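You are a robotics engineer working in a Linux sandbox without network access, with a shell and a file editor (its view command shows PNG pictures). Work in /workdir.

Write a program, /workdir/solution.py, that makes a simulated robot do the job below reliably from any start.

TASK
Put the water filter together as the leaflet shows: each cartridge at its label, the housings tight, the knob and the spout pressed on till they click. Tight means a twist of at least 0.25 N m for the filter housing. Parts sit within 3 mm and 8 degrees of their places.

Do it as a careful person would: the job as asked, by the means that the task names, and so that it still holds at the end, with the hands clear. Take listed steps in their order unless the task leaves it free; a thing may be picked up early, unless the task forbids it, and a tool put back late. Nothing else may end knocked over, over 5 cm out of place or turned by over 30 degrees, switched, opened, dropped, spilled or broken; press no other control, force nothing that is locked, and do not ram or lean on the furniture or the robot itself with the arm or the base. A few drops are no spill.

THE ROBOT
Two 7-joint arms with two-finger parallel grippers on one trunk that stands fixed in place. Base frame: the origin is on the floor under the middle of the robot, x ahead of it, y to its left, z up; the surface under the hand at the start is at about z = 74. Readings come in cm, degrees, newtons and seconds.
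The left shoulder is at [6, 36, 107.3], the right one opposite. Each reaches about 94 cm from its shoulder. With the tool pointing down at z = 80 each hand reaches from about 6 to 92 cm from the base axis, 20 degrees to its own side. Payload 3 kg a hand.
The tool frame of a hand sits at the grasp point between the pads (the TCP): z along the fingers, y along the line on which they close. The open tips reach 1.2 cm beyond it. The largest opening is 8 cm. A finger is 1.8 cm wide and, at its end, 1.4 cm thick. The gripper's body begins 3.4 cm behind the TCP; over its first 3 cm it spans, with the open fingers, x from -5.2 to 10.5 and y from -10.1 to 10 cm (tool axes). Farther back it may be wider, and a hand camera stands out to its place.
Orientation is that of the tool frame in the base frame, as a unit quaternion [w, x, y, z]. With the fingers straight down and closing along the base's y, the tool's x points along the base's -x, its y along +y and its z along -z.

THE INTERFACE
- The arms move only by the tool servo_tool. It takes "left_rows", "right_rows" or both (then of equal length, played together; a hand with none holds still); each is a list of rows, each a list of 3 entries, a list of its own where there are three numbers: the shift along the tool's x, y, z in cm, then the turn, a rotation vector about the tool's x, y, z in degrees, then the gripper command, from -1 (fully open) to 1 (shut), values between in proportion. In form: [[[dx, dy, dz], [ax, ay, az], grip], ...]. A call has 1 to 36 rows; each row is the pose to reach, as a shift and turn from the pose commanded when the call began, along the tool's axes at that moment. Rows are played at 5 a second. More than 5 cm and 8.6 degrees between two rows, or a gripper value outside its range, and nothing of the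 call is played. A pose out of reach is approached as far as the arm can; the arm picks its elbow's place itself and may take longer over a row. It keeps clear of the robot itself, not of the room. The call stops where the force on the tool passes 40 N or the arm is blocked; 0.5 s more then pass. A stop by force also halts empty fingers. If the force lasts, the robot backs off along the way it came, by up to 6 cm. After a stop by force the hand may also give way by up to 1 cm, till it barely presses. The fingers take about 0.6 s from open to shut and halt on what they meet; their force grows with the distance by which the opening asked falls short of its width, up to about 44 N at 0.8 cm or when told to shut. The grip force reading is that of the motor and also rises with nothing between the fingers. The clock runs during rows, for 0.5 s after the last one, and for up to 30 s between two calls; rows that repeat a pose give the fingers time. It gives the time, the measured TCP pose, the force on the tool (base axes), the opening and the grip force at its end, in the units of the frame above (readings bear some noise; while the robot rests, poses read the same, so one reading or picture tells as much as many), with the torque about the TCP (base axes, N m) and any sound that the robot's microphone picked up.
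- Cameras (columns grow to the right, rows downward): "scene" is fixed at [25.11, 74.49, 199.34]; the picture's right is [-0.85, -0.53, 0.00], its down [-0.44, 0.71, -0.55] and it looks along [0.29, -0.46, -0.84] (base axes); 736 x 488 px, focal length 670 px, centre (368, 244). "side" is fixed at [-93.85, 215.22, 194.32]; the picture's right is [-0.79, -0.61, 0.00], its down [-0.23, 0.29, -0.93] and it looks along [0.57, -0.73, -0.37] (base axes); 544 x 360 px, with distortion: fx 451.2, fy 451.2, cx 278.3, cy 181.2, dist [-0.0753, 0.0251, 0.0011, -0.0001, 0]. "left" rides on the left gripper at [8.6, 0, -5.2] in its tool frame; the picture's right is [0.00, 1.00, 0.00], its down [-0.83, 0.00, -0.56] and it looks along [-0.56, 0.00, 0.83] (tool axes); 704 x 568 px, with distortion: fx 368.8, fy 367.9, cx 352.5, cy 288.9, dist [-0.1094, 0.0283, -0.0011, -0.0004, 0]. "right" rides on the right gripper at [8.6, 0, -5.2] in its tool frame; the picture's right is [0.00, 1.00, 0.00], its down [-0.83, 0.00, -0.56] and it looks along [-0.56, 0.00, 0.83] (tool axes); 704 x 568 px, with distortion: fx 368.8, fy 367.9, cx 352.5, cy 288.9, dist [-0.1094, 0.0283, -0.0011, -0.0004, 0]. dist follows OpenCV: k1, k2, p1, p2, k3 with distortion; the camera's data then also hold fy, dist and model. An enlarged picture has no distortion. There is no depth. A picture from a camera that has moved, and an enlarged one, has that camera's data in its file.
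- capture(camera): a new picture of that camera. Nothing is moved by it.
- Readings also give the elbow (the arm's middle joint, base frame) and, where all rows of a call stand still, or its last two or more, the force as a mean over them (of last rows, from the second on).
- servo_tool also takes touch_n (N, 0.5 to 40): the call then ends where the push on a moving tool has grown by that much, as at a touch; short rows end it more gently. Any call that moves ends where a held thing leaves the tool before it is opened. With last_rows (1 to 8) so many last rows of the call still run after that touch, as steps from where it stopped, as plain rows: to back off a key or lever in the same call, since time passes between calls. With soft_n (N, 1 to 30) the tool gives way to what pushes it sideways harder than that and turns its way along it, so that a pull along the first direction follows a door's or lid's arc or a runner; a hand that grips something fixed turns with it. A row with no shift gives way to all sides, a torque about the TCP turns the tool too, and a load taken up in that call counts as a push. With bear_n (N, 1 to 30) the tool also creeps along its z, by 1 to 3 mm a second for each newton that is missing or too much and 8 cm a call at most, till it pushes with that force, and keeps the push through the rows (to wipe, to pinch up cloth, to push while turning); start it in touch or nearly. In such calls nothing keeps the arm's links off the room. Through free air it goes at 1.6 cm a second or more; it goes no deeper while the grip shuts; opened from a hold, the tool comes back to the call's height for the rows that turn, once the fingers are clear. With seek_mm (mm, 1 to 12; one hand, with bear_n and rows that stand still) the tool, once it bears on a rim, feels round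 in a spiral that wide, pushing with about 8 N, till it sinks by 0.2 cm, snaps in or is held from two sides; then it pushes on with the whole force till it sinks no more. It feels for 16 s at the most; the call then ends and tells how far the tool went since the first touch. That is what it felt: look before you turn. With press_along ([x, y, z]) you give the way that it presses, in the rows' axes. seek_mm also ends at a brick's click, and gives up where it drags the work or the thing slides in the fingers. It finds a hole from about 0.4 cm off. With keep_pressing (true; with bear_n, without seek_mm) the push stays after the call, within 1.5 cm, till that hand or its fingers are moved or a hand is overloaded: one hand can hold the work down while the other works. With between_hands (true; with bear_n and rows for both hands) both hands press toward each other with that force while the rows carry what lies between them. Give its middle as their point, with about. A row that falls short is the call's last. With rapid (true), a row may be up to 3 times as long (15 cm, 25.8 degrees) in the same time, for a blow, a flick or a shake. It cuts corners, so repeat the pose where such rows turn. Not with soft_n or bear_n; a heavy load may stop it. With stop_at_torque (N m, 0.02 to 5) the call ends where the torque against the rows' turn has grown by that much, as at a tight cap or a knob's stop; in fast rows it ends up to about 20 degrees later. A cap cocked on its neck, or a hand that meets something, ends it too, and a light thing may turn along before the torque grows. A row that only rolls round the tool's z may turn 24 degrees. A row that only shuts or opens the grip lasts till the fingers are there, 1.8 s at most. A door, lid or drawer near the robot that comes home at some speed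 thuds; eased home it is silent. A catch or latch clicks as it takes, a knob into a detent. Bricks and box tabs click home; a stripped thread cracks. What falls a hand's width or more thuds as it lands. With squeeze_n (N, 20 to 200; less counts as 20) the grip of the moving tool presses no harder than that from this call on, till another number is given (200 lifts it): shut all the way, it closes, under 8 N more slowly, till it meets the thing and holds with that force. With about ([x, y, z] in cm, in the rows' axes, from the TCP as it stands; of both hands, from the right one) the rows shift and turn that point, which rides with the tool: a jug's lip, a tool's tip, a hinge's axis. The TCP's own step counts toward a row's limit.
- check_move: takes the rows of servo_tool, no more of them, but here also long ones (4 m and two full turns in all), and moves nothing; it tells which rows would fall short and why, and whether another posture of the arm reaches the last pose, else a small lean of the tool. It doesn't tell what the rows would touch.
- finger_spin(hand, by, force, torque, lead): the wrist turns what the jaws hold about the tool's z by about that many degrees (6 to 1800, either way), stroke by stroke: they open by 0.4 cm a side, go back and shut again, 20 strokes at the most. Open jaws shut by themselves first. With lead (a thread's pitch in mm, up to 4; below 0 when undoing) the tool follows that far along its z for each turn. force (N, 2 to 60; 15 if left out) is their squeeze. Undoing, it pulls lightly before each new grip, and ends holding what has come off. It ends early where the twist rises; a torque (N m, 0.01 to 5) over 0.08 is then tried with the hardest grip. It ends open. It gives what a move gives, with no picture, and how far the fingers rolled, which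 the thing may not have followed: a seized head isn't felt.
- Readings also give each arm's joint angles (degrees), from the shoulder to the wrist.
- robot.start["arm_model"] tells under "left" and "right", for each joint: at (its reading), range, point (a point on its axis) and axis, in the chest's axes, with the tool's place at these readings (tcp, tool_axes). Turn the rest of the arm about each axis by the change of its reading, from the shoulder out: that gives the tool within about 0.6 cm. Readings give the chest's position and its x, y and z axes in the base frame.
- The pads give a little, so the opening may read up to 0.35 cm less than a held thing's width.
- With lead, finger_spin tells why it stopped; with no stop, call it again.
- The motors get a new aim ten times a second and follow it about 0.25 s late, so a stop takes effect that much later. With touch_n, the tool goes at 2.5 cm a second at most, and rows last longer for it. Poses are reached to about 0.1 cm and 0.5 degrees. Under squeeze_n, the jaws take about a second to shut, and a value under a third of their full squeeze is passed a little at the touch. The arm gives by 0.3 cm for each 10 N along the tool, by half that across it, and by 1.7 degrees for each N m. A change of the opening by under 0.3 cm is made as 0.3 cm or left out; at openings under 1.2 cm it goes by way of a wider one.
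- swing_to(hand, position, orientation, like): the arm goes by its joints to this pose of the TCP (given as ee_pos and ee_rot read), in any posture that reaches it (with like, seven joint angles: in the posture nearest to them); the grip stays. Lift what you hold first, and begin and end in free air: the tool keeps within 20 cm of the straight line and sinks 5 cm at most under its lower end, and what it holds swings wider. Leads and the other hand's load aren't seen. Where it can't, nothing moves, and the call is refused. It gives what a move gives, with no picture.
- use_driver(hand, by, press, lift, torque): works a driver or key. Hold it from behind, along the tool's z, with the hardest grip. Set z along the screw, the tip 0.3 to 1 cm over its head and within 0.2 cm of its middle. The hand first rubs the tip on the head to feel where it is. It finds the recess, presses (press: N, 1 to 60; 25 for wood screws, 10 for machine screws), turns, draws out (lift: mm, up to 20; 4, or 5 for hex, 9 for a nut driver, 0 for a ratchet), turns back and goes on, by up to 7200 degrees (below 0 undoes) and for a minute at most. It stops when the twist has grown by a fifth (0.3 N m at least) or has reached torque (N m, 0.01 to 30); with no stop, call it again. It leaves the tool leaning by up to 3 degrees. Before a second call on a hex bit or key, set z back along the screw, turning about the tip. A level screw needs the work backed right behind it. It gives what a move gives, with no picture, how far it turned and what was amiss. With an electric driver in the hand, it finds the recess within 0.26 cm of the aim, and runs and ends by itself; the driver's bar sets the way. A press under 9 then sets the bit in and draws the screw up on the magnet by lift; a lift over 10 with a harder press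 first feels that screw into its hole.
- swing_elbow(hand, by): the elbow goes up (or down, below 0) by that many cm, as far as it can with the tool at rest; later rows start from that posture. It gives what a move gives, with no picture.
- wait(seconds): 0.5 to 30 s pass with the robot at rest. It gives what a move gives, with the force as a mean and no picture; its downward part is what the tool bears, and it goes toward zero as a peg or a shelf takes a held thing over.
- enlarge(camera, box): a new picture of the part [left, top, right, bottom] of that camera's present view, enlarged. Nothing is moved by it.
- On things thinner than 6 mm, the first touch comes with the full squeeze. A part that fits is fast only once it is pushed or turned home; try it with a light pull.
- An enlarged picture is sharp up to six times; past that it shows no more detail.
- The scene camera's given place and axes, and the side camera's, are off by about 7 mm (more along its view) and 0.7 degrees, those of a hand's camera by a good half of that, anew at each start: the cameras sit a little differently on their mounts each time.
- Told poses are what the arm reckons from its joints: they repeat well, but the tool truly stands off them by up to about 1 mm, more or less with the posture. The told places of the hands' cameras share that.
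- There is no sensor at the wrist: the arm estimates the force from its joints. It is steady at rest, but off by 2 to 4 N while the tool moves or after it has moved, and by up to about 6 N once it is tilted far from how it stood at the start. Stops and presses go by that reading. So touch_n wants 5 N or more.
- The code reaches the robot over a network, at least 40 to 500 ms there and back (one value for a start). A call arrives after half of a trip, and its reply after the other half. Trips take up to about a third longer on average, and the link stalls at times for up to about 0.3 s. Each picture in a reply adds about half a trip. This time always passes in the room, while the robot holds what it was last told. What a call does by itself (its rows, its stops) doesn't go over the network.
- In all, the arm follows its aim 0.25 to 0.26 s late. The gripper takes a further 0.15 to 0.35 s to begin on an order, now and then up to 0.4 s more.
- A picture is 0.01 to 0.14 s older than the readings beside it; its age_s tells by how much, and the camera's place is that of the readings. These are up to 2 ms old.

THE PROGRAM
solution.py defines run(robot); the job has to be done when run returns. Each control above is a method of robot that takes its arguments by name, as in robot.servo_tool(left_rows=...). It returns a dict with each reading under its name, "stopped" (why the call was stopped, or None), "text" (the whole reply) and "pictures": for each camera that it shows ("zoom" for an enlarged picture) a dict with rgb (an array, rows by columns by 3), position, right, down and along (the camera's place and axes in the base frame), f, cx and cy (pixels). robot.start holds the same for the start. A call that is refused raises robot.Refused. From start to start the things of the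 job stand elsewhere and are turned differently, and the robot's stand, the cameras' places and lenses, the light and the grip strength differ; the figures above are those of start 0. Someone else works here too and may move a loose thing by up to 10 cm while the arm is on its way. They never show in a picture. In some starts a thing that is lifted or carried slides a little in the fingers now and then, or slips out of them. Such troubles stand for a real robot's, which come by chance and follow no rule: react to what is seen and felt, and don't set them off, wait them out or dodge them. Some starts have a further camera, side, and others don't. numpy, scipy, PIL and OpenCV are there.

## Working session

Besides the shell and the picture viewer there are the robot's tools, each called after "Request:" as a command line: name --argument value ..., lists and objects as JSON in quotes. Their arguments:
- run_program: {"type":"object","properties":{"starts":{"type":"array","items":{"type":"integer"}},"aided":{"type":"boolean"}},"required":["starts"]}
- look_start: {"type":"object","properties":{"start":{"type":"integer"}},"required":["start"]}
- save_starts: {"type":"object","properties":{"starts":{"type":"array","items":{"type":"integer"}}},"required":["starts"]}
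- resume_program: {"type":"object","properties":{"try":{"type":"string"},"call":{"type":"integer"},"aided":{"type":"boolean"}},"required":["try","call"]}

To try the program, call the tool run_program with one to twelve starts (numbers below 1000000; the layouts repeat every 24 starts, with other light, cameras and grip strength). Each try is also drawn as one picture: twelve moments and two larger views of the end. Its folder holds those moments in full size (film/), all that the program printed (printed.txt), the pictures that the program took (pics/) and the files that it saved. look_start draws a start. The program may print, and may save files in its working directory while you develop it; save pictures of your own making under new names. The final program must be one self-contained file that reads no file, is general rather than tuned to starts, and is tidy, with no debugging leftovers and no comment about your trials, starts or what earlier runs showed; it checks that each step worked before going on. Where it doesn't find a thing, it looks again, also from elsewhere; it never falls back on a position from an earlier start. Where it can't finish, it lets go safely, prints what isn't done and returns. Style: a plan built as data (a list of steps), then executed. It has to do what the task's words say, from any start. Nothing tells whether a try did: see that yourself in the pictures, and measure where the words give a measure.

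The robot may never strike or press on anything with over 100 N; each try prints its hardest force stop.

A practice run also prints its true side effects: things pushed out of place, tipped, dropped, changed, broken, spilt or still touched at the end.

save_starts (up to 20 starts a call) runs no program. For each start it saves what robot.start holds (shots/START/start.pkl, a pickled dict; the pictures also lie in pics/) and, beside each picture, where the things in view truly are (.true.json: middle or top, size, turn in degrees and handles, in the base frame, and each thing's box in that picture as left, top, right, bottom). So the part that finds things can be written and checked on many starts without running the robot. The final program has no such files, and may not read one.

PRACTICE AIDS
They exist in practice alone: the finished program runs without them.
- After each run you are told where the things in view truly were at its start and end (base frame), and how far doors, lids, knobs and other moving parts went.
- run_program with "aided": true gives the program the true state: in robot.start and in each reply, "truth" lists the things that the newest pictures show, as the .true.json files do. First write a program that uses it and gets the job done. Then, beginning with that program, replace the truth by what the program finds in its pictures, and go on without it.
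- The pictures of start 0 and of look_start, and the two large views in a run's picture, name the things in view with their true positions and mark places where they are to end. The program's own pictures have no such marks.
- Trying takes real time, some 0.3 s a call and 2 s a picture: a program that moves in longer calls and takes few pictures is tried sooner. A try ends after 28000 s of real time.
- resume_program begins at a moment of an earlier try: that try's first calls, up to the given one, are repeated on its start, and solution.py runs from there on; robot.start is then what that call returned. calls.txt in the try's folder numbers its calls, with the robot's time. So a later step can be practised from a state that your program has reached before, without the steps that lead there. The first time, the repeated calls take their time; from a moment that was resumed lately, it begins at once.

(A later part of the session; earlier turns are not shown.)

```bash
cd /workdir && wc -l src/*.py && cat src/00_head.py src/10_geometry.py src/20_arm.py
```

```text
   19 src/00_head.py
  130 src/10_geometry.py
  352 src/20_arm.py
  292 src/30_vision.py
   77 src/40_shapes.py
  244 src/50_parts.py
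  192 src/60_scene.py
  266 src/70_planning.py
  160 src/80_fitting.py
  306 src/90_job.py
 2038 total
"""Puts the three-stage water filter together as its leaflet shows.

The hand cameras are calibrated on the base's labels, the table is surveyed, and the steps of
PLAN are carried out in order. Each part is found, stood upright if need be, fitted and looked
at again. Lengths are in cm, angles in degrees and forces in N, all in the robot's base frame.
"""
import re
from contextlib import suppress
from copy import copy
from dataclasses import dataclass
from functools import cached_property, partial
from itertools import groupby, islice, permutations, product
from typing import Callable, NamedTuple

import cv2
import numpy as np
from scipy.ndimage import gaussian_filter1d
from scipy.spatial.transform import Rotation


# ------------------------------------------------------------------------------------ geometry

X, Y, Z = np.eye(3)
DOWN = np.diag([-1.0, 1.0, -1.0])


class Setback(Exception):
    """A step did not go as planned; it may work after a new look."""


def length(v):
    return np.linalg.norm(v, axis=-1)


def unit(v):
    return v / np.maximum(length(v), 1e-9)[..., None]


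def turn(vector):
    """The rotation matrix of a rotation vector."""
    return Rotation.from_rotvec(vector, degrees=True).as_matrix()


def turn_vector(matrix):
    return Rotation.from_matrix(matrix).as_rotvec(degrees=True)


def angle_between(a, b):
    return np.degrees(np.arctan2(length(np.cross(a, b)), np.sum(a * b, axis=-1)))


def swing(a, b):
    """The shortest rotation that takes direction a to direction b."""
    return turn(unit(np.cross(a, b) + 1e-8 * X) * angle_between(a, b))


def heading(degrees):
    return np.array([np.cos(np.radians(degrees)), np.sin(np.radians(degrees)), 0.0])


def bearing(v):
    return np.degrees(np.arctan2(v[..., 1], v[..., 0]))


def wrap(degrees, middle=0.0):
    return (degrees - middle + 180) % 360 - 180 + middle


def lattice(*axes):
    return np.array(list(product(*axes)), float)


class Pose(NamedTuple):
    """A place p and axes R (its columns); both may be stacks."""
    p: np.ndarray
    R: np.ndarray

    def place(self, local):
        return self.p + np.asarray(local, float) @ self.R.T

    def local(self, points):
        return (points - self.p) @ self.R

    def times(self, other):
        return Pose(self.place(other.p), self.R @ other.R)

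    def inverse(self):
        return Pose(-self.p @ self.R, self.R.T)

    def shifted(self, shift):
        return Pose(self.p + shift, self.R)

    def item(self, index):
        return Pose(self.p[index], self.R[index])

    def nudged(self, change):
        """Shifted and turned along its own axes by six numbers."""
        return self.times(Pose(change[:3], turn(change[3:6])))


def level(x, y, z, yaw=0.0):
    return Pose(np.array([x, y, z], float), turn(yaw * Z))


def stack(poses):
    return Pose(np.array([pose.p for pose in poses]), np.array([pose.R for pose in poses]))


class Cylinder(NamedTuple):
    centre: np.ndarray
    axis: np.ndarray
    radius: float
    half: float

    def moved(self, pose):
        return Cylinder(pose.place(self.centre), pose.R @ self.axis, self.radius, self.half)

    def distance(self, points):
        offset = points - self.centre
        along = offset @ self.axis
        side = np.sqrt(np.maximum((offset ** 2).sum(-1) - along ** 2, 0)) - self.radius
        end = np.abs(along) - self.half
        return np.hypot(np.maximum(side, 0), np.maximum(end, 0)) + np.minimum(np.maximum(side, end), 0)


class Box(NamedTuple):
    pose: Pose
    half: tuple

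    def moved(self, pose):
        return Box(pose.times(self.pose), self.half)

    def distance(self, points):
        out = np.abs(self.pose.local(points)) - self.half
        return length(np.maximum(out, 0)) + np.minimum(out.max(-1), 0)


def block(low, high):
    low, high = np.array(low, float), np.array(high, float)
    return Box(level(*(low + high) / 2), (high - low) / 2)


def post(foot, radius, height):
    return Cylinder(np.array(foot, float) + height / 2 * Z, Z, radius, height / 2)


def rod(start, end, radius):
    return Cylinder((start + end) / 2, unit(end - start), radius, length(end - start) / 2)


# ---------------------------------------------------------------------------------------- arms

FULL_OPENING = 8.0
TIP = 1.2
CAMERA_PLACE = np.array([8.6, 0.0, -5.2])
CAMERA_LEAN = 34.2
REST_POSTURE = [0, -47, 0, 158, 0, 69, 0]
EASY_LOW = (-180, -180, -180, 38, -125, 6, -360)        # within these the elbow and the wrist stay bent
EASY_HIGH = (180, 180, 180, 180, 125, 180, 360)


def finger_balls(opening):
    """Both fingers as balls (x, y, z, radius) in the tool's axes; a radius includes its margin."""
    balls = []
    for z, x, side, share in product(np.linspace(TIP, -3.4, 7), (-0.9, 0, 0.9), (-1, 1), (0, 0.5, 1)):
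        thickness = np.interp(-z, (0.9, 2.5), (1.5, 2.7))
        balls.append((x, side * (opening / 2 + share * thickness), z, 0.08 if z > -1 else 0.25))
    return np.array(balls)


def body_balls():
    """The gripper's body, its camera and the wrist's last link."""
    across = np.linspace(-9.5, 9.5, 13)
    return np.vstack([
        lattice((-1.3, 0, 1.3), across, (-4.2,), (1.3,)),
        lattice((-1.2, 1.2), across * 0.93, (-6.2, -9.2), (2.1,)),
        lattice((-4.6,), (-1.2, 0, 1.2), (-4.7, -6.2, -7.6), (1.3,)),
        lattice((8.7, 10.1), (-0.7, 0.7), (-6.0, -7.4), (1.6,)),
        [(7, 0, -7.8, 1.6), (5, 0, -8.8, 1.6)],
        lattice((0,), (-6.5, 6.5), (-12.5,), (4.2,)),
        lattice((0,), (0,), (-13, -17, -21, -25), (5.5,)),
    ])


BODY_BALLS = body_balls()


def twist_of(R):
    """The tool's turn about the vertical, counted from fingers down with the camera behind."""
    quaternion = Rotation.from_matrix(R @ DOWN).as_quat()
    return np.degrees(2 * np.arctan2(quaternion[..., 2], quaternion[..., 3]))


def tool_axes(twist, pitch=0.0):
    """Fingers down, turned by twist, their tips swung away from the camera's side by pitch."""
    return turn(twist * Z) @ turn(-pitch * Y) @ DOWN


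def viewpoint(target, distance, twist, slant):
    """The tool's pose from which its camera sees target, slanted from the vertical along twist."""
    R = tool_axes(twist, slant - CAMERA_LEAN)
    return Pose(target - R @ (CAMERA_PLACE + distance * turn(-CAMERA_LEAN * Y) @ Z), R)


class Chain:
    """An arm's kinematics, for many poses at once. The left arm mirrors the right one."""

    def __init__(self, start, name):
        self.side = 1 if name == "left" else -1
        model = start["arm_model"][name]
        chest = Pose(np.array(start["chest position"]), np.array(start["chest axes"]).T)
        self.at = np.array(model["at"])
        self.low, self.high = np.array(model["range"]).T
        self.points = chest.place(model["point"])
        self.axes = unit(np.array(model["axis"]) @ chest.R.T)
        self.tool = chest.times(Pose(np.array(model["tcp"]), np.array(model["tool_axes"]).T))

    def forward(self, angles):
        """The joints' places and axes and the tool's pose."""
        R, shift = np.tile(np.eye(3), (len(angles), 1, 1)), np.zeros((len(angles), 3))
        points, axes = [], []
        for point, axis, change in zip(self.points, self.axes, (angles - self.at).T):
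            points.append(R @ point + shift)
            axes.append(R @ axis)
            R = R @ turn(np.outer(change, axis))
            shift = points[-1] - R @ point
        return np.stack(points, 1), np.stack(axes, 1), Pose(R @ self.tool.p + shift, R @ self.tool.R)

    def twist(self, pose):
        """The pose's twist, on the side of the full turn that the last joint can reach."""
        return wrap(twist_of(pose.R), bearing(pose.p - self.points[0]) - 45 * self.side)

    def nearer(self, angles, poses, weights):
        """The angles after one least-squares step toward a stack of poses, and how far off they were before."""
        points, axes, tool = self.forward(angles)
        error = np.hstack([(poses.p - tool.p) / 30, np.radians(turn_vector(poses.R @ tool.R.transpose(0, 2, 1)))])
        columns = np.concatenate([np.cross(axes, tool.p[:, None] - points) / 30, axes], 2) * weights[:, None]
        normal = columns.transpose(0, 2, 1) @ columns + 1e-3 * np.eye(6)
        change = np.degrees((columns @ np.linalg.solve(normal, error[..., None]))[..., 0]) * weights
        change *= np.minimum(1, 25 / (np.abs(change).max(1, keepdims=True) + 1e-9))
        return np.clip(angles + change, self.low, self.high), length(error)

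    def solve(self, poses):
        """For a stack of poses: the joints' angles with the elbow up, and the room left in the joints."""
        facing = bearing(poses.p - self.points[0])
        angles = np.tile([0.0, 25, 0, 110, 0, 45, 0], (len(facing), 1))
        angles[:, 0], angles[:, 6] = -self.side * facing, self.side * (self.twist(poses) - facing)
        for _ in range(16):
            angles, error = self.nearer(angles, poses, np.array([1, 1, 0.15, 1, 1, 1, 1]))
        room = np.minimum(angles - np.maximum(self.low, EASY_LOW), np.minimum(self.high, EASY_HIGH) - angles)
        return angles, np.where(error < 0.01, room.min(1), -1.0)

    def follow(self, angles, poses):
        """The angles at each of these poses, as the arm comes to them one by one with the least turning."""
        found = [np.array([angles])]
        for pose in poses:
            half_way = self.nearer(found[-1], stack([pose]), np.ones(7))[0]
            found.append(self.nearer(half_way, stack([pose]), np.ones(7))[0])
        return np.vstack(found[1:])

    def balls(self, angles):
        """Forearm and wrist as balls in the base frame, the elbow's first: their centres (poses x balls x 3) and radii."""
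        points, axes, _ = self.forward(angles)
        elbow, wrist, across = points[:, 3], points[:, 5], axes[:, 5]
        centres = [wrist + share * (elbow - wrist) for share in (1, 0.8, 0.6, 0.4, 0.2, 0)]
        centres += [wrist + side * 6.5 * across + share * (elbow - wrist) for side in (-1, 1) for share in (0, 0.2)]
        return np.stack(centres, 1), np.array([11.5, 8.5, 7.5, 7, 6.5, 6.5, 6, 5.5, 6, 5.5])


def clearances(centres, radii, solids):
    """The gap between each set of balls and each solid (sets x solids), counted up to a few cm."""
    middle = centres.mean(1)
    extent = (length(centres - middle[:, None]) + radii).max(1)
    gaps = np.full((len(centres), len(solids)), 5.0)
    for k, solid in enumerate(solids):
        near = solid.distance(middle) < extent + 3
        if near.any():
            gaps[near, k] = (solid.distance(centres[near]) - radii).min(1)
    return gaps


def carried(poses, balls):
    """Balls that ride with the tool, at each of its poses."""
    return poses.p[:, None] + balls[:, :3] @ poses.R.transpose(0, 2, 1), balls[:, 3]


def tip_depth(R):
    """How high the tool stands over a floor that its fingertips just clear."""
    return np.abs(R[2]) @ (0.9, 0, TIP) + 0.12


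def way_up(R):
    """The way up that keeps a thing midway between the fingers."""
    return unit(Z - R[..., 2:, 1] * R[..., 1])


class Arm:
    """One arm: its readings, its moves and its camera."""

    def __init__(self, robot, name):
        self.robot, self.name = robot, name
        self.chain = Chain(robot.start, name)
        self.side = self.chain.side
        self.reply = robot.start
        self.opening = FULL_OPENING
        self.held = self.source = None
        self.mount, self.mounted = np.zeros(6), level(0, 0, 0)
        self.white = None
        self.clicked = False
        self.shunned = []

    def read(self, what):
        return self.reply[f"{self.name}_{what}"]

    @property
    def pose(self):
        w, x, y, z = self.read("ee_rot")
        return Pose(np.array(self.read("ee_pos")), Rotation.from_quat([x, y, z, w]).as_matrix())

    @property
    def width(self):
        return self.read("gripper_width")

    @property
    def lost_hold(self):
        return "left the tool" in (self.reply["stopped"] or "")

    def order(self, control, **arguments):
        try:
            self.reply = getattr(self.robot, control)(**arguments)
        except self.robot.Refused as refusal:
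            raise Setback(f"the {self.name} arm refused a move: {refusal}") from None
        self.clicked |= bool(re.search("heard.*(click|snap)", self.reply["text"]))

    def rows(self, poses):
        """The poses as rows; their turns count on past half a turn."""
        here, grip, rows, last = self.pose, float(np.clip(1 - self.opening / 4, -1, 1)), [], np.zeros(3)
        for pose in poses:
            vector = turn_vector(here.R.T @ pose.R)
            last = min(vector, vector - 360 * unit(vector), key=lambda option: length(option - last))
            rows.append([here.local(pose.p).tolist(), last.tolist(), grip])
        return {f"{self.name}_rows": rows}

    def play(self, poses, **options):
        """Plays poses as rows; tells whether the last one was reached without a stop."""
        for _ in range(len(poses) // 36 + 6):
            self.order("servo_tool", **self.rows(poses[:36]), **options)
            if self.lost_hold and not self.held:
                # A seal's light hold may be told as lost when it is not; a picture decides that later.
                poses = poses[length(stack(poses[:36]).p - self.pose.p).argmin():]
            elif self.reply["stopped"] or "out of reach" in self.reply["text"]:
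                break
            elif not (poses := poses[36:]):
                return True
        return False

    def between(self, start, goal, step, sweep):
        """Poses from start to goal; twist and lean change evenly, the way the wrist can go."""
        twists = [self.chain.twist(pose) for pose in (start, goal)]
        if length(turn_vector(start.R.T @ goal.R)) < 20:
            twists[1] = wrap(twists[1], twists[0])
        leans = [turn_vector(pose.R @ tool_axes(twist).T) for pose, twist in zip((start, goal), twists)]
        turning = np.hypot(twists[1] - twists[0], 1.2 * length(leans[1] - leans[0]))
        count = int(np.ceil(max(length(goal.p - start.p) / step, turning / sweep, 1)))
        return [Pose(start.p + share * (goal.p - start.p),
                     turn(leans[0] + share * (leans[1] - leans[0])) @ tool_axes(np.interp(share, (0, 1), twists)))
                for share in np.arange(1, count + 1) / count]

    def along(self, way, step, sweep):
        return [pose for start, goal in zip(way, way[1:]) for pose in self.between(start, goal, step, sweep)]

    def line(self, goal, step=2.0, **options):
        return self.play(self.between(self.pose, goal, step, 6) + [goal], **options)

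    def settle(self, goal):
        """Takes out what is left between the tool and its goal."""
        for _ in range(3):
            if length(self.pose.p - goal.p) > 0.055 or length(turn_vector(goal.R.T @ self.pose.R)) > 0.4:
                self.line(goal)

    def grip(self, opening, **options):
        self.opening = opening
        self.play([self.pose], **options)

    def remount(self, mount):
        """Takes note of how far the camera is shifted and turned from its told place."""
        self.mount, self.mounted = mount.copy(), level(0, 0, 0).nudged(mount)

    def look(self):
        height, width = self.robot.start["pictures"][self.name]["rgb"].shape[:2]
        return View(self.robot.enlarge(camera=self.name, box=[0, 0, width, height])["pictures"]["zoom"], self)

    def pause(self, seconds=0.5):
        self.order("wait", seconds=seconds)

    def reaches(self, way):
        """Asks the robot whether it can follow these poses from where it stands."""
        poses = self.along([self.pose] + way, 25, 30)
        return len(poses) <= 36 and "hand would fall short" not in self.robot.check_move(**self.rows(poses))["text"]

    def gaps(self, poses, solids, opening):
        """For a stack of poses: the gaps of the fingers and of the rest, and the joints' room."""
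        angles, room = self.chain.solve(poses)
        fingers = clearances(*carried(poses, finger_balls(opening)), solids)
        rest = np.minimum(clearances(*carried(poses, BODY_BALLS), solids), clearances(*self.chain.balls(angles), solids))
        return fingers, rest, room

    def strain(self, poses, solids, opening, rises=(0,)):
        """How awkward each of a stack of poses is, and the way up from it; infinite for what can't be done."""
        cost = (angle_between(poses.R[:, :, 2], -Z) / 45) ** 2
        for pose in self.shunned:
            cost += 8 * ramp(length(turn_vector(poses.R @ pose.R.T)), 40, 10) * (length(poses.p - pose.p) < 8)
        for rise in rises:
            live = np.flatnonzero(cost < np.inf)
            if len(live):
                some = Pose(poses.p[live] + rise * way_up(poses.R[live]), poses.R[live])
                fingers, rest, room = self.gaps(some, solids, opening)
                tight = 2 * ramp(fingers, 0.7, 0) ** 2 + 3 * ramp(rest, 2.5, 0) ** 2
                cost[live] += np.where((np.minimum(fingers, rest).min(1) < 0) | (room < 4), np.inf,
                                       (tight.sum(1) + 4 * ramp(room, 30, 4) ** 2) / len(rises))
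        return cost

    def route(self, start, goal, solids):
        """The lowest free way up, across and down, if need be by way of a place nearer the robot."""
        def slack(poses):
            poses = stack(poses)
            fingers, rest, room = self.gaps(poses, solids, max(self.width, self.opening))
            load = clearances(*carried(poses, self.held.balls), solids) if self.held else fingers
            return np.where(room < 0, -9, np.minimum(np.minimum(fingers, load) - 1.2, rest - 0.7).min(1))

        allowed = np.minimum(slack([start, goal]) - 0.25, 0)
        if allowed[1] < -8:
            return None
        floor = min(start.p[2], goal.p[2])
        for least, detour, rise in product((0, max(allowed.min(), -0.9)), (None, 0.75, 0.55), (0, 3, 6, 10, 14, 19, 25, 32)):
            over = [Pose(np.append(pose.p[:2], max(pose.p[2], floor + rise)), pose.R) for pose in (start, goal)]
            middle = []
            if detour:
                hub = (over[0].p + over[1].p) / 2 * (1, 0.7, 1)
                hub[0] = max(detour * hub[0], 42)
                middle = [Pose(hub, start.R), Pose(hub, goal.R)]
            legs = [[start, over[0]], [over[0], *middle, over[1]], [over[1], goal]]
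            limits = (allowed[0] if allowed[0] > -8 else -99, least, allowed[1])
            if all(slack(self.along(legs[k], 2.0, 8)).min() >= limits[k] for k in (1, 0, 2)):
                return [over[0], *middle, over[1], goal]
        return None

    def travel(self, goal, solids, step=4.0):
        """Goes to goal through free air, and halts wherever the elbow has to be brought back up."""
        self.straighten(solids)
        way = self.route(self.pose, goal, solids)
        if way is None or not self.reaches(way):
            self.shunned.append(goal)
            raise Setback(f"the {self.name} hand has no free way to {goal.p.round()}")
        poses = self.along([self.pose] + way, step, 7.5)
        while poses:
            strays = self.strays(self.chain.follow(self.read("joint angles"), poses[:30]), solids)
            count = max(np.append(strays > 1, True).argmax(), 2)
            piece, poses = poses[:count], poses[count:]
            if not self.play(piece + piece[-1:]):
                if not self.lost_hold:
                    self.shunned.append(goal)
                raise Setback(f"the {self.name} hand was stopped on its way: {self.reply['stopped']}")
            self.straighten(solids)

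    def strays(self, angles, solids):
        """How far the elbow is from its planned place at these angles, as a share of what the room there allows."""
        planned, radii = self.chain.balls(self.chain.solve(self.chain.forward(angles)[2])[0])
        allowed = np.clip(clearances(planned, radii, solids).min(1), 1.5, 5)
        return length(self.chain.balls(angles)[0] - planned)[:, 0] / allowed

    def swing_to(self, pose, angles):
        x, y, z, w = Rotation.from_matrix(pose.R).as_quat()
        self.order("swing_to", hand=self.name, position=pose.p.tolist(), orientation=[w, x, y, z], like=list(angles))

    def straighten(self, solids):
        """Brings the elbow back up, with the tool at rest, where it has strayed aside."""
        now, planned = np.array(self.read("joint angles")), self.chain.solve(stack([self.pose]))[0][0]
        if self.strays(now[None], solids)[0] > 0.6:
            with suppress(Setback):
                if length(self.chain.forward((now + planned)[None] / 2)[2].p[0] - self.pose.p) < 1:
                    self.swing_to(self.pose, planned)
                else:
                    self.order("swing_elbow", hand=self.name, by=10)

    def unwind(self):
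        """Rolls the tool about its own z till its last joint is back in the middle of its turn."""
        change = self.side * self.read("joint angles")[6]
        rolls = np.linspace(0, change, int(abs(change) / 15) + 2)
        self.play([self.pose.nudged(np.array([0, 0, 0, 0, 0, roll])) for roll in [*rolls[1:], change]])

    def park(self, solids):
        place = Pose(np.array([36.0, self.side * 38, 108]), DOWN)
        if length(self.pose.p - place.p) > 1:
            with suppress(Setback):
                self.travel(place, solids)
            if length(self.pose.p - place.p) > 15:
                raise Setback(f"the {self.name} hand can't be drawn back")
            if length(self.pose.p - place.p) > 1 or np.abs(np.subtract(self.read("joint angles"), REST_POSTURE)).max() > 40:
                self.swing_to(place, REST_POSTURE)
```

```bash
cd /workdir && cat src/30_vision.py src/40_shapes.py
```

```text
# -------------------------------------------------------------------------------------- vision

TO_TONES = np.float32([[1, 0, 0], [-1, -1, 1], [0, 1, 0]])
FIXED = 1e-3
MOUNT_SPREAD = (0.3, 0.3, 0.6, 0.3, 0.3, 0.3)


BLUE, GREEN, YELLOW, RED, BLACK, WHITE, GLASS, PALE, WOOD, PINE, TINTED, NOT_PINE = range(12)


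def ramp(value, zero, one):
    return np.clip((value - zero) / (one - zero), 0, 1)


def colour_shares(tones):
    """How far tones are each of the colours above, from 0 to 1."""
    red, blue, light = np.moveaxis(tones, -1, 0)
    wood = ramp(red - blue, 0.25, 0.55)
    is_blue = ramp(blue - red, 0.05, 0.35) * ramp(blue, -0.05, 0.1)
    green = ramp(-red, 0.12, 0.3) * ramp(-blue, 0.05, 0.2)
    yellow = ramp(-blue - 1.5 * red, 0.15, 0.4) * ramp(-blue, 0.45, 0.65)
    pale = (1 - wood) * (1 - is_blue) * (1 - green)
    white = pale * ramp(red - blue, 0.35, 0.2) * ramp(light, -1.1, -0.6)
    glass = ramp(red - blue, 0.55, 0.35) * (1 - green) * ramp(-light, 0.2, 0.5)
    pine = wood * ramp(-red - blue, 0.01, 0.08) * ramp(red / (0.01 + abs(blue)), 0.9, 0.75) * (1 - yellow)
    is_red = ramp(red + blue, 0.17, 0.35) * ramp(red, 0.3, 0.5)
    return is_blue, green, yellow, is_red, pale * ramp(-light, 1.0, 1.4), white, glass, pale, wood, pine, 1 - white, 1 - pine


class View:
    """One undistorted picture of a hand's camera.

    Its tones are log red over green, log blue over green and log green, against the white of
    the camera's first picture.
    """

    def __init__(self, picture, arm):
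        left, _, right = np.linalg.svd(np.array([picture["right"], picture["down"], picture["along"]]).T)
        self.told, self.arm, self.tool = Pose(np.array(picture["position"]), left @ right), arm, arm.pose
        self.focal, self.middle = picture["f"], np.array([picture["cx"], picture["cy"]]) - 0.5
        self.rgb = cv2.GaussianBlur(picture["rgb"].astype(np.float32), (0, 0), 0.6) + 5
        self.size = np.array(self.rgb.shape[1::-1])
        if arm.white is None:
            logs = np.log(self.rgb).reshape(-1, 3)
            arm.white = np.median(logs[np.argsort(logs[:, 2])[int(0.96 * len(logs)):int(0.99 * len(logs))]], 0)
        self.open = np.ones(self.rgb.shape[:2], np.uint8)
        fingers = finger_balls(arm.width)[:, :3] * (1.25, 1, 1)
        for side, (low, high) in product((-1, 1), ((-1.2, 2), (-4, -1))):
            piece = fingers[(side * fingers[:, 1] > 0) & (low < fingers[:, 2]) & (fingers[:, 2] < high)]
            self.cover(arm.pose.place(piece), 0.2)
        self.cover(arm.pose.place(lattice((-2, 2.2), (-10, 10), (-3.4,))), 0.1)

    @property
    def pose(self):
        return self.told.times(self.arm.mounted)

    def project(self, points):
        local = self.pose.local(points)
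        return local[..., :2] * (self.focal / np.maximum(local[..., 2:], 0.5)) + self.middle

    def cover(self, points, margin):
        """Sets aside the pixels in and round the outline of these points."""
        if len(points):
            hull = cv2.convexHull(np.clip(self.project(points), -2e4, 2e4).astype(np.int32))
            scale = self.focal / length(points - self.pose.p).mean()
            cv2.fillConvexPoly(self.open, hull, 0)
            cv2.polylines(self.open, [hull], True, 0, max(1, int(2 * margin * scale)))

    def without(self, bodies):
        """The same picture with these sets of points set aside."""
        view = copy(self)
        view.shares, view.open = self.shares, self.open.copy()
        for points in bodies:
            if (self.pose.local(points)[:, 2] > 1).all():
                view.cover(points, 0.15)
        return view

    def shows(self, pixels):
        index = np.clip(pixels + 0.5, 0, self.size - 1).astype(int)
        return (np.abs(pixels - self.size / 2) < self.size / 2 - 4).all(-1) & (self.open[index[..., 1], index[..., 0]] > 0)

    def colours(self, pixels):
        flat = pixels.reshape(-1, 2).astype(np.float32)
        grid = np.resize(flat, (len(flat) // 512 + 1, 512, 2))
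        colours = cv2.remap(self.rgb, grid, None, cv2.INTER_LINEAR, borderMode=cv2.BORDER_REPLICATE)
        return colours.reshape(-1, 3)[:len(flat)].reshape(*pixels.shape[:-1], 3)

    def tones(self, points):
        """The tones at these points, and which of them are in sight."""
        pixels = self.project(points)
        return (np.log(self.colours(pixels)) - self.arm.white) @ TO_TONES, self.shows(pixels)

    @cached_property
    def shares(self):
        tones = (np.log(self.rgb) - self.arm.white) @ TO_TONES
        return np.stack([(255 * share).astype(np.uint8) for share in colour_shares(tones)], -1)

    def shades(self, points, colours):
        """How far these points show the colours asked for, and which of them are in sight."""
        pixels = self.project(points)
        index = np.clip(pixels + 0.5, 0, self.size - 1).astype(int)
        return self.shares[index[..., 1], index[..., 0], colours] / 255, self.shows(pixels)

    def edges(self, points, tangents, reach):
        """The nearest strong edge across each outline point, averaged along its tangent's length.

        Gives its offset in cm, the direction of that offset, and its strength (0 for none).
        """
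        sight = points - self.pose.p
        across = unit(np.cross(sight, tangents))
        pixels = self.project(points)
        scale = self.project(points + 0.01 * across) - pixels
        run = self.project(points + tangents) - pixels
        normal = unit(np.stack([-run[:, 1], run[:, 0]], 1))
        scale = (scale * normal).sum(1) / 0.01
        span = max(reach * np.abs(scale).mean(), 1.5)
        blur = max(span / 5, 0.7, self.focal / 900)
        steps = np.arange(-24, 25) * (span + 2 * blur) / 24
        line = pixels[:, None] + normal[:, None] * steps[:, None]
        colours = self.colours(line + np.linspace(-1, 1, 5)[:, None, None, None] * run[:, None]).mean(0)
        tones = colours / colours.mean(1, keepdims=True) @ TO_TONES * (1, 1, 0.45)
        pitch = steps[1] - steps[0]
        slope = length(gaussian_filter1d(tones, blur / pitch, axis=1, order=1, mode="nearest")) * blur / pitch * 2.5
        peaks = (slope[:, 1:-1] > slope[:, :-2]) & (slope[:, 1:-1] >= slope[:, 2:]) & (np.abs(steps[1:-1]) <= span)
        best = (slope[:, 1:-1] * peaks * np.exp(-0.5 * (steps[1:-1] / span) ** 2)).argmax(1) + 1
        before, top, after = (slope[np.arange(len(best)), best + k] for k in (-1, 0, 1))
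        offset = steps[best] + pitch * np.clip(0.5 * (before - after) / np.minimum(before - 2 * top + after, -1e-9), -1, 1)
        return offset / scale, across, top * peaks.any(1)


def unhidden(points, eye, solids):
    """Which points have a free line of sight to the eye."""
    ray = points[:, None] + unit(eye - points)[:, None] * np.geomspace(0.3, 16, 16)[:, None]
    free = np.ones(len(points), bool)
    for solid in solids:
        if len(points) and solid.distance(ray[0, 8]) < 22:
            free &= solid.distance(ray).min(1) > 0
    return free


def fit_outline(pose, outline, views, spread, reaches, solids=(), hub=None, calibrate=False):
    """Moves a pose till the outline lies on the pictures' edges.

    outline(eye) gives points and tangents in the pose's axes; spread tells how far the pose may
    be off along and about them, or those of hub. With calibrate, the camera's mount is corrected
    as well. Gives the pose and the share of the outline in sight that lies on edges.
    """
    hub = hub or pose
    inner = hub.inverse().times(pose)
    spread = np.concatenate([spread, MOUNT_SPREAD if calibrate else []])
    change, share = np.zeros(len(spread)), 0.0
    if calibrate:
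        change[6:] = views[0].arm.mount
    for reach in reaches:
        now, rows, offsets, weights, noises = hub.nudged(change).times(inner), [], [], [], []
        for view in views:
            points, tangents = outline(now.local(view.pose.p))
            points, tangents = now.place(points), tangents @ now.R.T
            keep = view.shows(view.project(points)) & unhidden(points, view.pose.p, solids)
            if keep.sum() < 4:
                continue
            points = points[keep]
            offset, across, strength = view.edges(points, tangents[keep], reach)
            row = [across @ hub.R, np.radians(np.cross(points - hub.nudged(change).p, across)) @ hub.R]
            if calibrate:
                row += [-across @ view.pose.R, -np.radians(np.cross(points - view.pose.p, across)) @ view.pose.R]
            rows.append(np.hstack(row))
            offsets.append(offset)
            weights.append(ramp(strength, 0.03, 0.15))
            noises.append(np.hypot(max(reach / 4, 0.03), 0.4 * length(points - view.pose.p) / view.focal))
        if not rows:
            return now, 0.0
        rows, offsets, weights, noises = (np.concatenate(each) for each in (rows, offsets, weights, noises))
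        step = np.zeros(len(spread))
        for _ in range(6):
            misfit = (offsets - rows @ step) / noises
            trust = weights / (1 + misfit ** 2) ** 1.5 / noises ** 2 / 3
            step = np.linalg.solve(rows.T @ (rows * trust[:, None]) + np.diag(spread ** -2.0),
                                   rows.T @ (trust * offsets) - change / spread ** 2)
        change += step
        share = (weights * (np.abs(misfit) < 2)).sum() / (len(weights) + 8)
        if calibrate:
            views[0].arm.remount(change[6:])
    return hub.nudged(change).times(inner), share


def centre_camera(arm, views):
    """Shifts the camera's mount sideways till the two pads show where they are."""
    points, tangents = join([segment((0.9, y, -0.3), (0.9, y, 0.8), 6) for y in np.array([-1, 1]) * (arm.width / 2 + 0.95)])
    for reach in (0.35, 0.2):
        shifts = []
        for view in views:
            offset, across, _ = view.edges(view.tool.place(points), tangents @ view.tool.R.T, reach)
            shifts.append((offset / (across @ view.pose.R[:, 0])).reshape(2, -1))
        arm.remount(arm.mount - np.eye(6)[0] * np.median(np.hstack(shifts), 1).mean())


def join(pieces):
    return tuple(np.concatenate(each) for each in zip(*pieces))


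def segment(start, end, count):
    start, end = np.array(start, float), np.array(end, float)
    return start + np.outer((np.arange(count) + 0.5) / count, end - start), np.tile((end - start) / count, (count, 1))


def spokes(count):
    angles = np.arange(count) * 2 * np.pi / count
    return np.stack([np.cos(angles), np.sin(angles), 0 * angles], 1)


def rim(eye, centre, radius, half=0, count=32):
    """A level circle: all of it, its half that faces the eye (1) or the other half (-1)."""
    out = spokes(count)
    points = centre + radius * out
    keep = half * (out * unit(eye - points)).sum(1) >= 0
    return points[keep], 0.08 * radius * np.cross(Z, out)[keep]


def flanks(eye, centre, radius, low, high, count):
    """The two straight edges of an upright cylinder's outline."""
    toward = (eye - centre) * (1, 1, 0)
    if length(toward) < radius + 1.5:
        return np.zeros((0, 3)), np.zeros((0, 3))
    apart = np.degrees(np.arccos(radius / length(toward)))
    feet = [centre + radius * heading(bearing(toward) + side * apart) for side in (-1, 1)]
    return join([segment(foot + low * Z, foot + high * Z, count) for foot in feet])


class Skin(NamedTuple):
    """Points on and round a thing, with the way each faces, the colour it shows and its weight."""
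    points: np.ndarray
    normals: np.ndarray
    colours: np.ndarray
    weights: np.ndarray


def patch(points, normals, colour, weight):
    points = np.array(points, float).reshape(-1, 3)
    return points, np.broadcast_to(normals, points.shape), np.full(len(points), colour), np.full(len(points), weight / len(points))


def band(radius, heights, colour, weight):
    return patch([radius * spokes(12) + z * Z for z in heights], np.tile(spokes(12), (len(heights), 1)), colour, weight)


def face(z, radii, colour, weight):
    return patch([radius * spokes(12) + z * Z for radius in radii], np.sign(z) * Z, colour, weight)


def skin_of(*patches):
    return Skin(*join(patches))


def likeness(poses, skin, views):
    """For a stack of poses: the share of the skin that shows its colours, and in how many views it is seen."""
    axes = poses.R.transpose(0, 2, 1)
    points, normals = poses.p[:, None] + skin.points @ axes, skin.normals @ axes
    total, looks = np.zeros((2, len(points)))
    for view in views:
        facing = np.maximum((normals @ unit(view.pose.p - poses.p)[..., None])[..., 0], 0) * skin.weights
        facing /= facing.sum(1, keepdims=True) + 1e-9
        shares, seen = view.shades(points, skin.colours)
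        total += (facing * seen * shares).sum(1)
        looks += (facing * seen).sum(1)
    return total / (looks + 0.15), looks


def climb(pose, rate, spread, rounds=9):
    """The pose near this one that rate(poses) puts highest, by ever narrower sampling; and its rating."""
    draws = np.random.default_rng(0).normal(size=(rounds, 60, 6)) * spread
    for narrowing, changes in zip(np.geomspace(1, 0.15, rounds), draws):
        changes = narrowing * changes
        ratings = rate(Pose(pose.place(changes[:, :3]), pose.R @ turn(changes[:, 3:])))
        pose = pose.nudged(changes[np.argsort(ratings)[-7:]].mean(0))
    return pose, rate(stack([pose]))[0]


def best_of(findings):
    """The best of several poses, each given with its rating."""
    return max(findings, key=lambda found: found[1])


def spot(skin, views, places, yaws):
    """The level pose, near one of these places and yaws, at which a skin matches best; and its likeness."""
    def rate(poses):
        return likeness(poses, skin, views)[0]

    ratings = np.array([rate(Pose(places, turn(yaw * Z)[None])) for yaw in yaws])
    spread = (1, 1, 0, 0, 0, 3 if len(yaws) > 1 else 0)
    return best_of(climb(level(*places[ratings[k].argmax()], yaws[k]), rate, spread) for k in np.argsort(ratings.max(1))[-3:])


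# ---------------------------------------------------------------------------- what stands about

TABLE = 74.0
BOARD_TOP = TABLE + 1.2
PEG_SHOULDER = TABLE + 2.1
BASE_TOP = TABLE + 3.5

# The base's axes: x along it toward the spout's end, y away from the labels, z from its top.
NECKS = [np.array([x, 0.0, 0.0]) for x in (-12.0, -3.5, 5.0)]
LABELS = [neck - 4.7 * Y for neck in NECKS]
STEM = np.array([12.5, 3.6, 0.0])
SOCKET = np.array([12.5, -2.8, 0.0])
HOLDER = np.array([7.5, -2.1, 0.0])
SLOPE = np.array([0.0, 9.6, 26.5])


@dataclass(eq=False)
class Shape:
    """How a thing looks and what room it takes, in its own axes."""
    name: str
    skin: Skin
    outline: Callable
    solids: list


def frame(half_x, half_y, step=2.5):
    """Points along the sides of a level rectangle."""
    xs, ys = (np.linspace(-half, half, int(2 * half / step) + 2) for half in (half_x, half_y))
    return np.vstack([lattice(xs, (-half_y, half_y), (0,)), lattice((-half_x, half_x), ys[1:-1], (0,))])


def rectangle(middle, half_x, half_y, step):
    corners = np.array([(-1, -1, 0), (1, -1, 0), (1, 1, 0), (-1, 1, 0)]) * (half_x, half_y, 0) + middle
    return join([segment(corners[k - 1], corners[k], round(2 * (half_y, half_x)[k % 2] / step) + 2) for k in range(4)])


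def board(name, solids):
    skin = skin_of(patch([frame(11.2, 9.2), frame(11.2, 9.2) * 0.8], Z, PINE, 1), patch(frame(13, 11), Z, NOT_PINE, 0.6))
    return Shape(name, skin, lambda eye: rectangle(0, 12, 10, 1), [block((-12, -10, -1.2), (12, 10, 0)), *solids])


ROOM = Shape(
    "room",
    skin_of(*[patch(np.vstack([lattice(np.arange(-55, -3, 3), side * np.array([0.7, 2]), (0,)),
                               lattice(side * np.array([-0.7, -2]), np.r_[3:30:2, 92:115:2], (0,))]), Z, colour, 1)
              for side, colour in ((1, WOOD), (-1, PALE))]),
    lambda eye: join([segment(-55 * X, 0 * X, 40), segment(0 * Y, 118 * Y, 80)]),
    [block((-82, -9, -50), (9, 200, 0)), block((0.8, -9, -50), (50, 200, 200)), block((-150, -50, -50), (9, -0.8, 200))])

LEAFLET = Shape(
    "leaflet",
    skin_of(patch([x * X + 0.04 * SLOPE for x in np.linspace(-20.3, 20.3, 15)], Z, WHITE, 1),
            patch(lattice(np.linspace(-20, 20, 15), (-0.8, -2), (0,)), Z, WOOD, 0.7),
            *[patch([side * x * X + share * SLOPE for side in (-1, 1) for share in np.arange(0.03, 0.4, 0.05)], Z, colour, 0.6)
              for x, colour in ((19, WHITE), (20.5, WHITE), (22, TINTED))]),
    lambda eye: join([segment(-21 * X, 21 * X, 40), *[segment(x * X, x * X + SLOPE, 20) for x in (-21, 21)]]),
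    [block((-21, 0, 0), (21, length(SLOPE), 0)).moved(Pose(foot * Y, swing(Y, SLOPE * (1, side, 1))))
     for foot, side in ((0, 1), (2 * SLOPE[1], -1))] + [block((-21, 4.8, 0), (21, 14.4, 13))])

BASE = Shape(
    "base",
    skin_of(patch(frame(15.3, 5.9), Z, WHITE, 1), patch(frame(17, 7.5), Z, TINTED, 0.6),
            patch(lattice(np.linspace(-14, 9, 12), (-3.3,), (0,)), Z, WHITE, 0.3),
            patch([label + (x, y, 0) for label in LABELS for x in (-3.1, 0, 3.1) for y in (-0.6, 0.6)], Z, TINTED, 0.5),
            patch(frame(19, 10) - 3.5 * Z, Z, WOOD, 0.5)),
    lambda eye: join([rectangle(label, 3.5, 0.89, 0.55) for label in LABELS]),
    [block((-16, -6.5, -3.5), (16, 6.5, 0)), post(STEM, 0.4, 1.6), post(SOCKET, 1.08, 2.2),
     *[post(neck, radius, height) for neck in NECKS for radius, height in ((2.33, 1.3), (0.5, 2.8))]])

LABEL_SKIN = skin_of(*[patch([label + lattice(xs, ys, (0,)) for label in LABELS], Z, colour, 1)
                       for grown, colour in ((-0.25, TINTED), (0.25, WHITE))
                       for xs, ys in (((-3.5 - grown, 3.5 + grown), (-0.5, 0, 0.5)), ((-3, -1.5, 0, 1.5, 3), (-0.89 - grown, 0.89 + grown)))])

SEAL_BOARD = board("seal board", [post((x, -5, 0), *size) for x in (-8.5, 0, 8.5) for size in ((2.72, 0.9), (2.2, 1.25))])
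SPOUT_BOARD = board("spout board", [post(HOLDER, 1.1, 3.5)])
```

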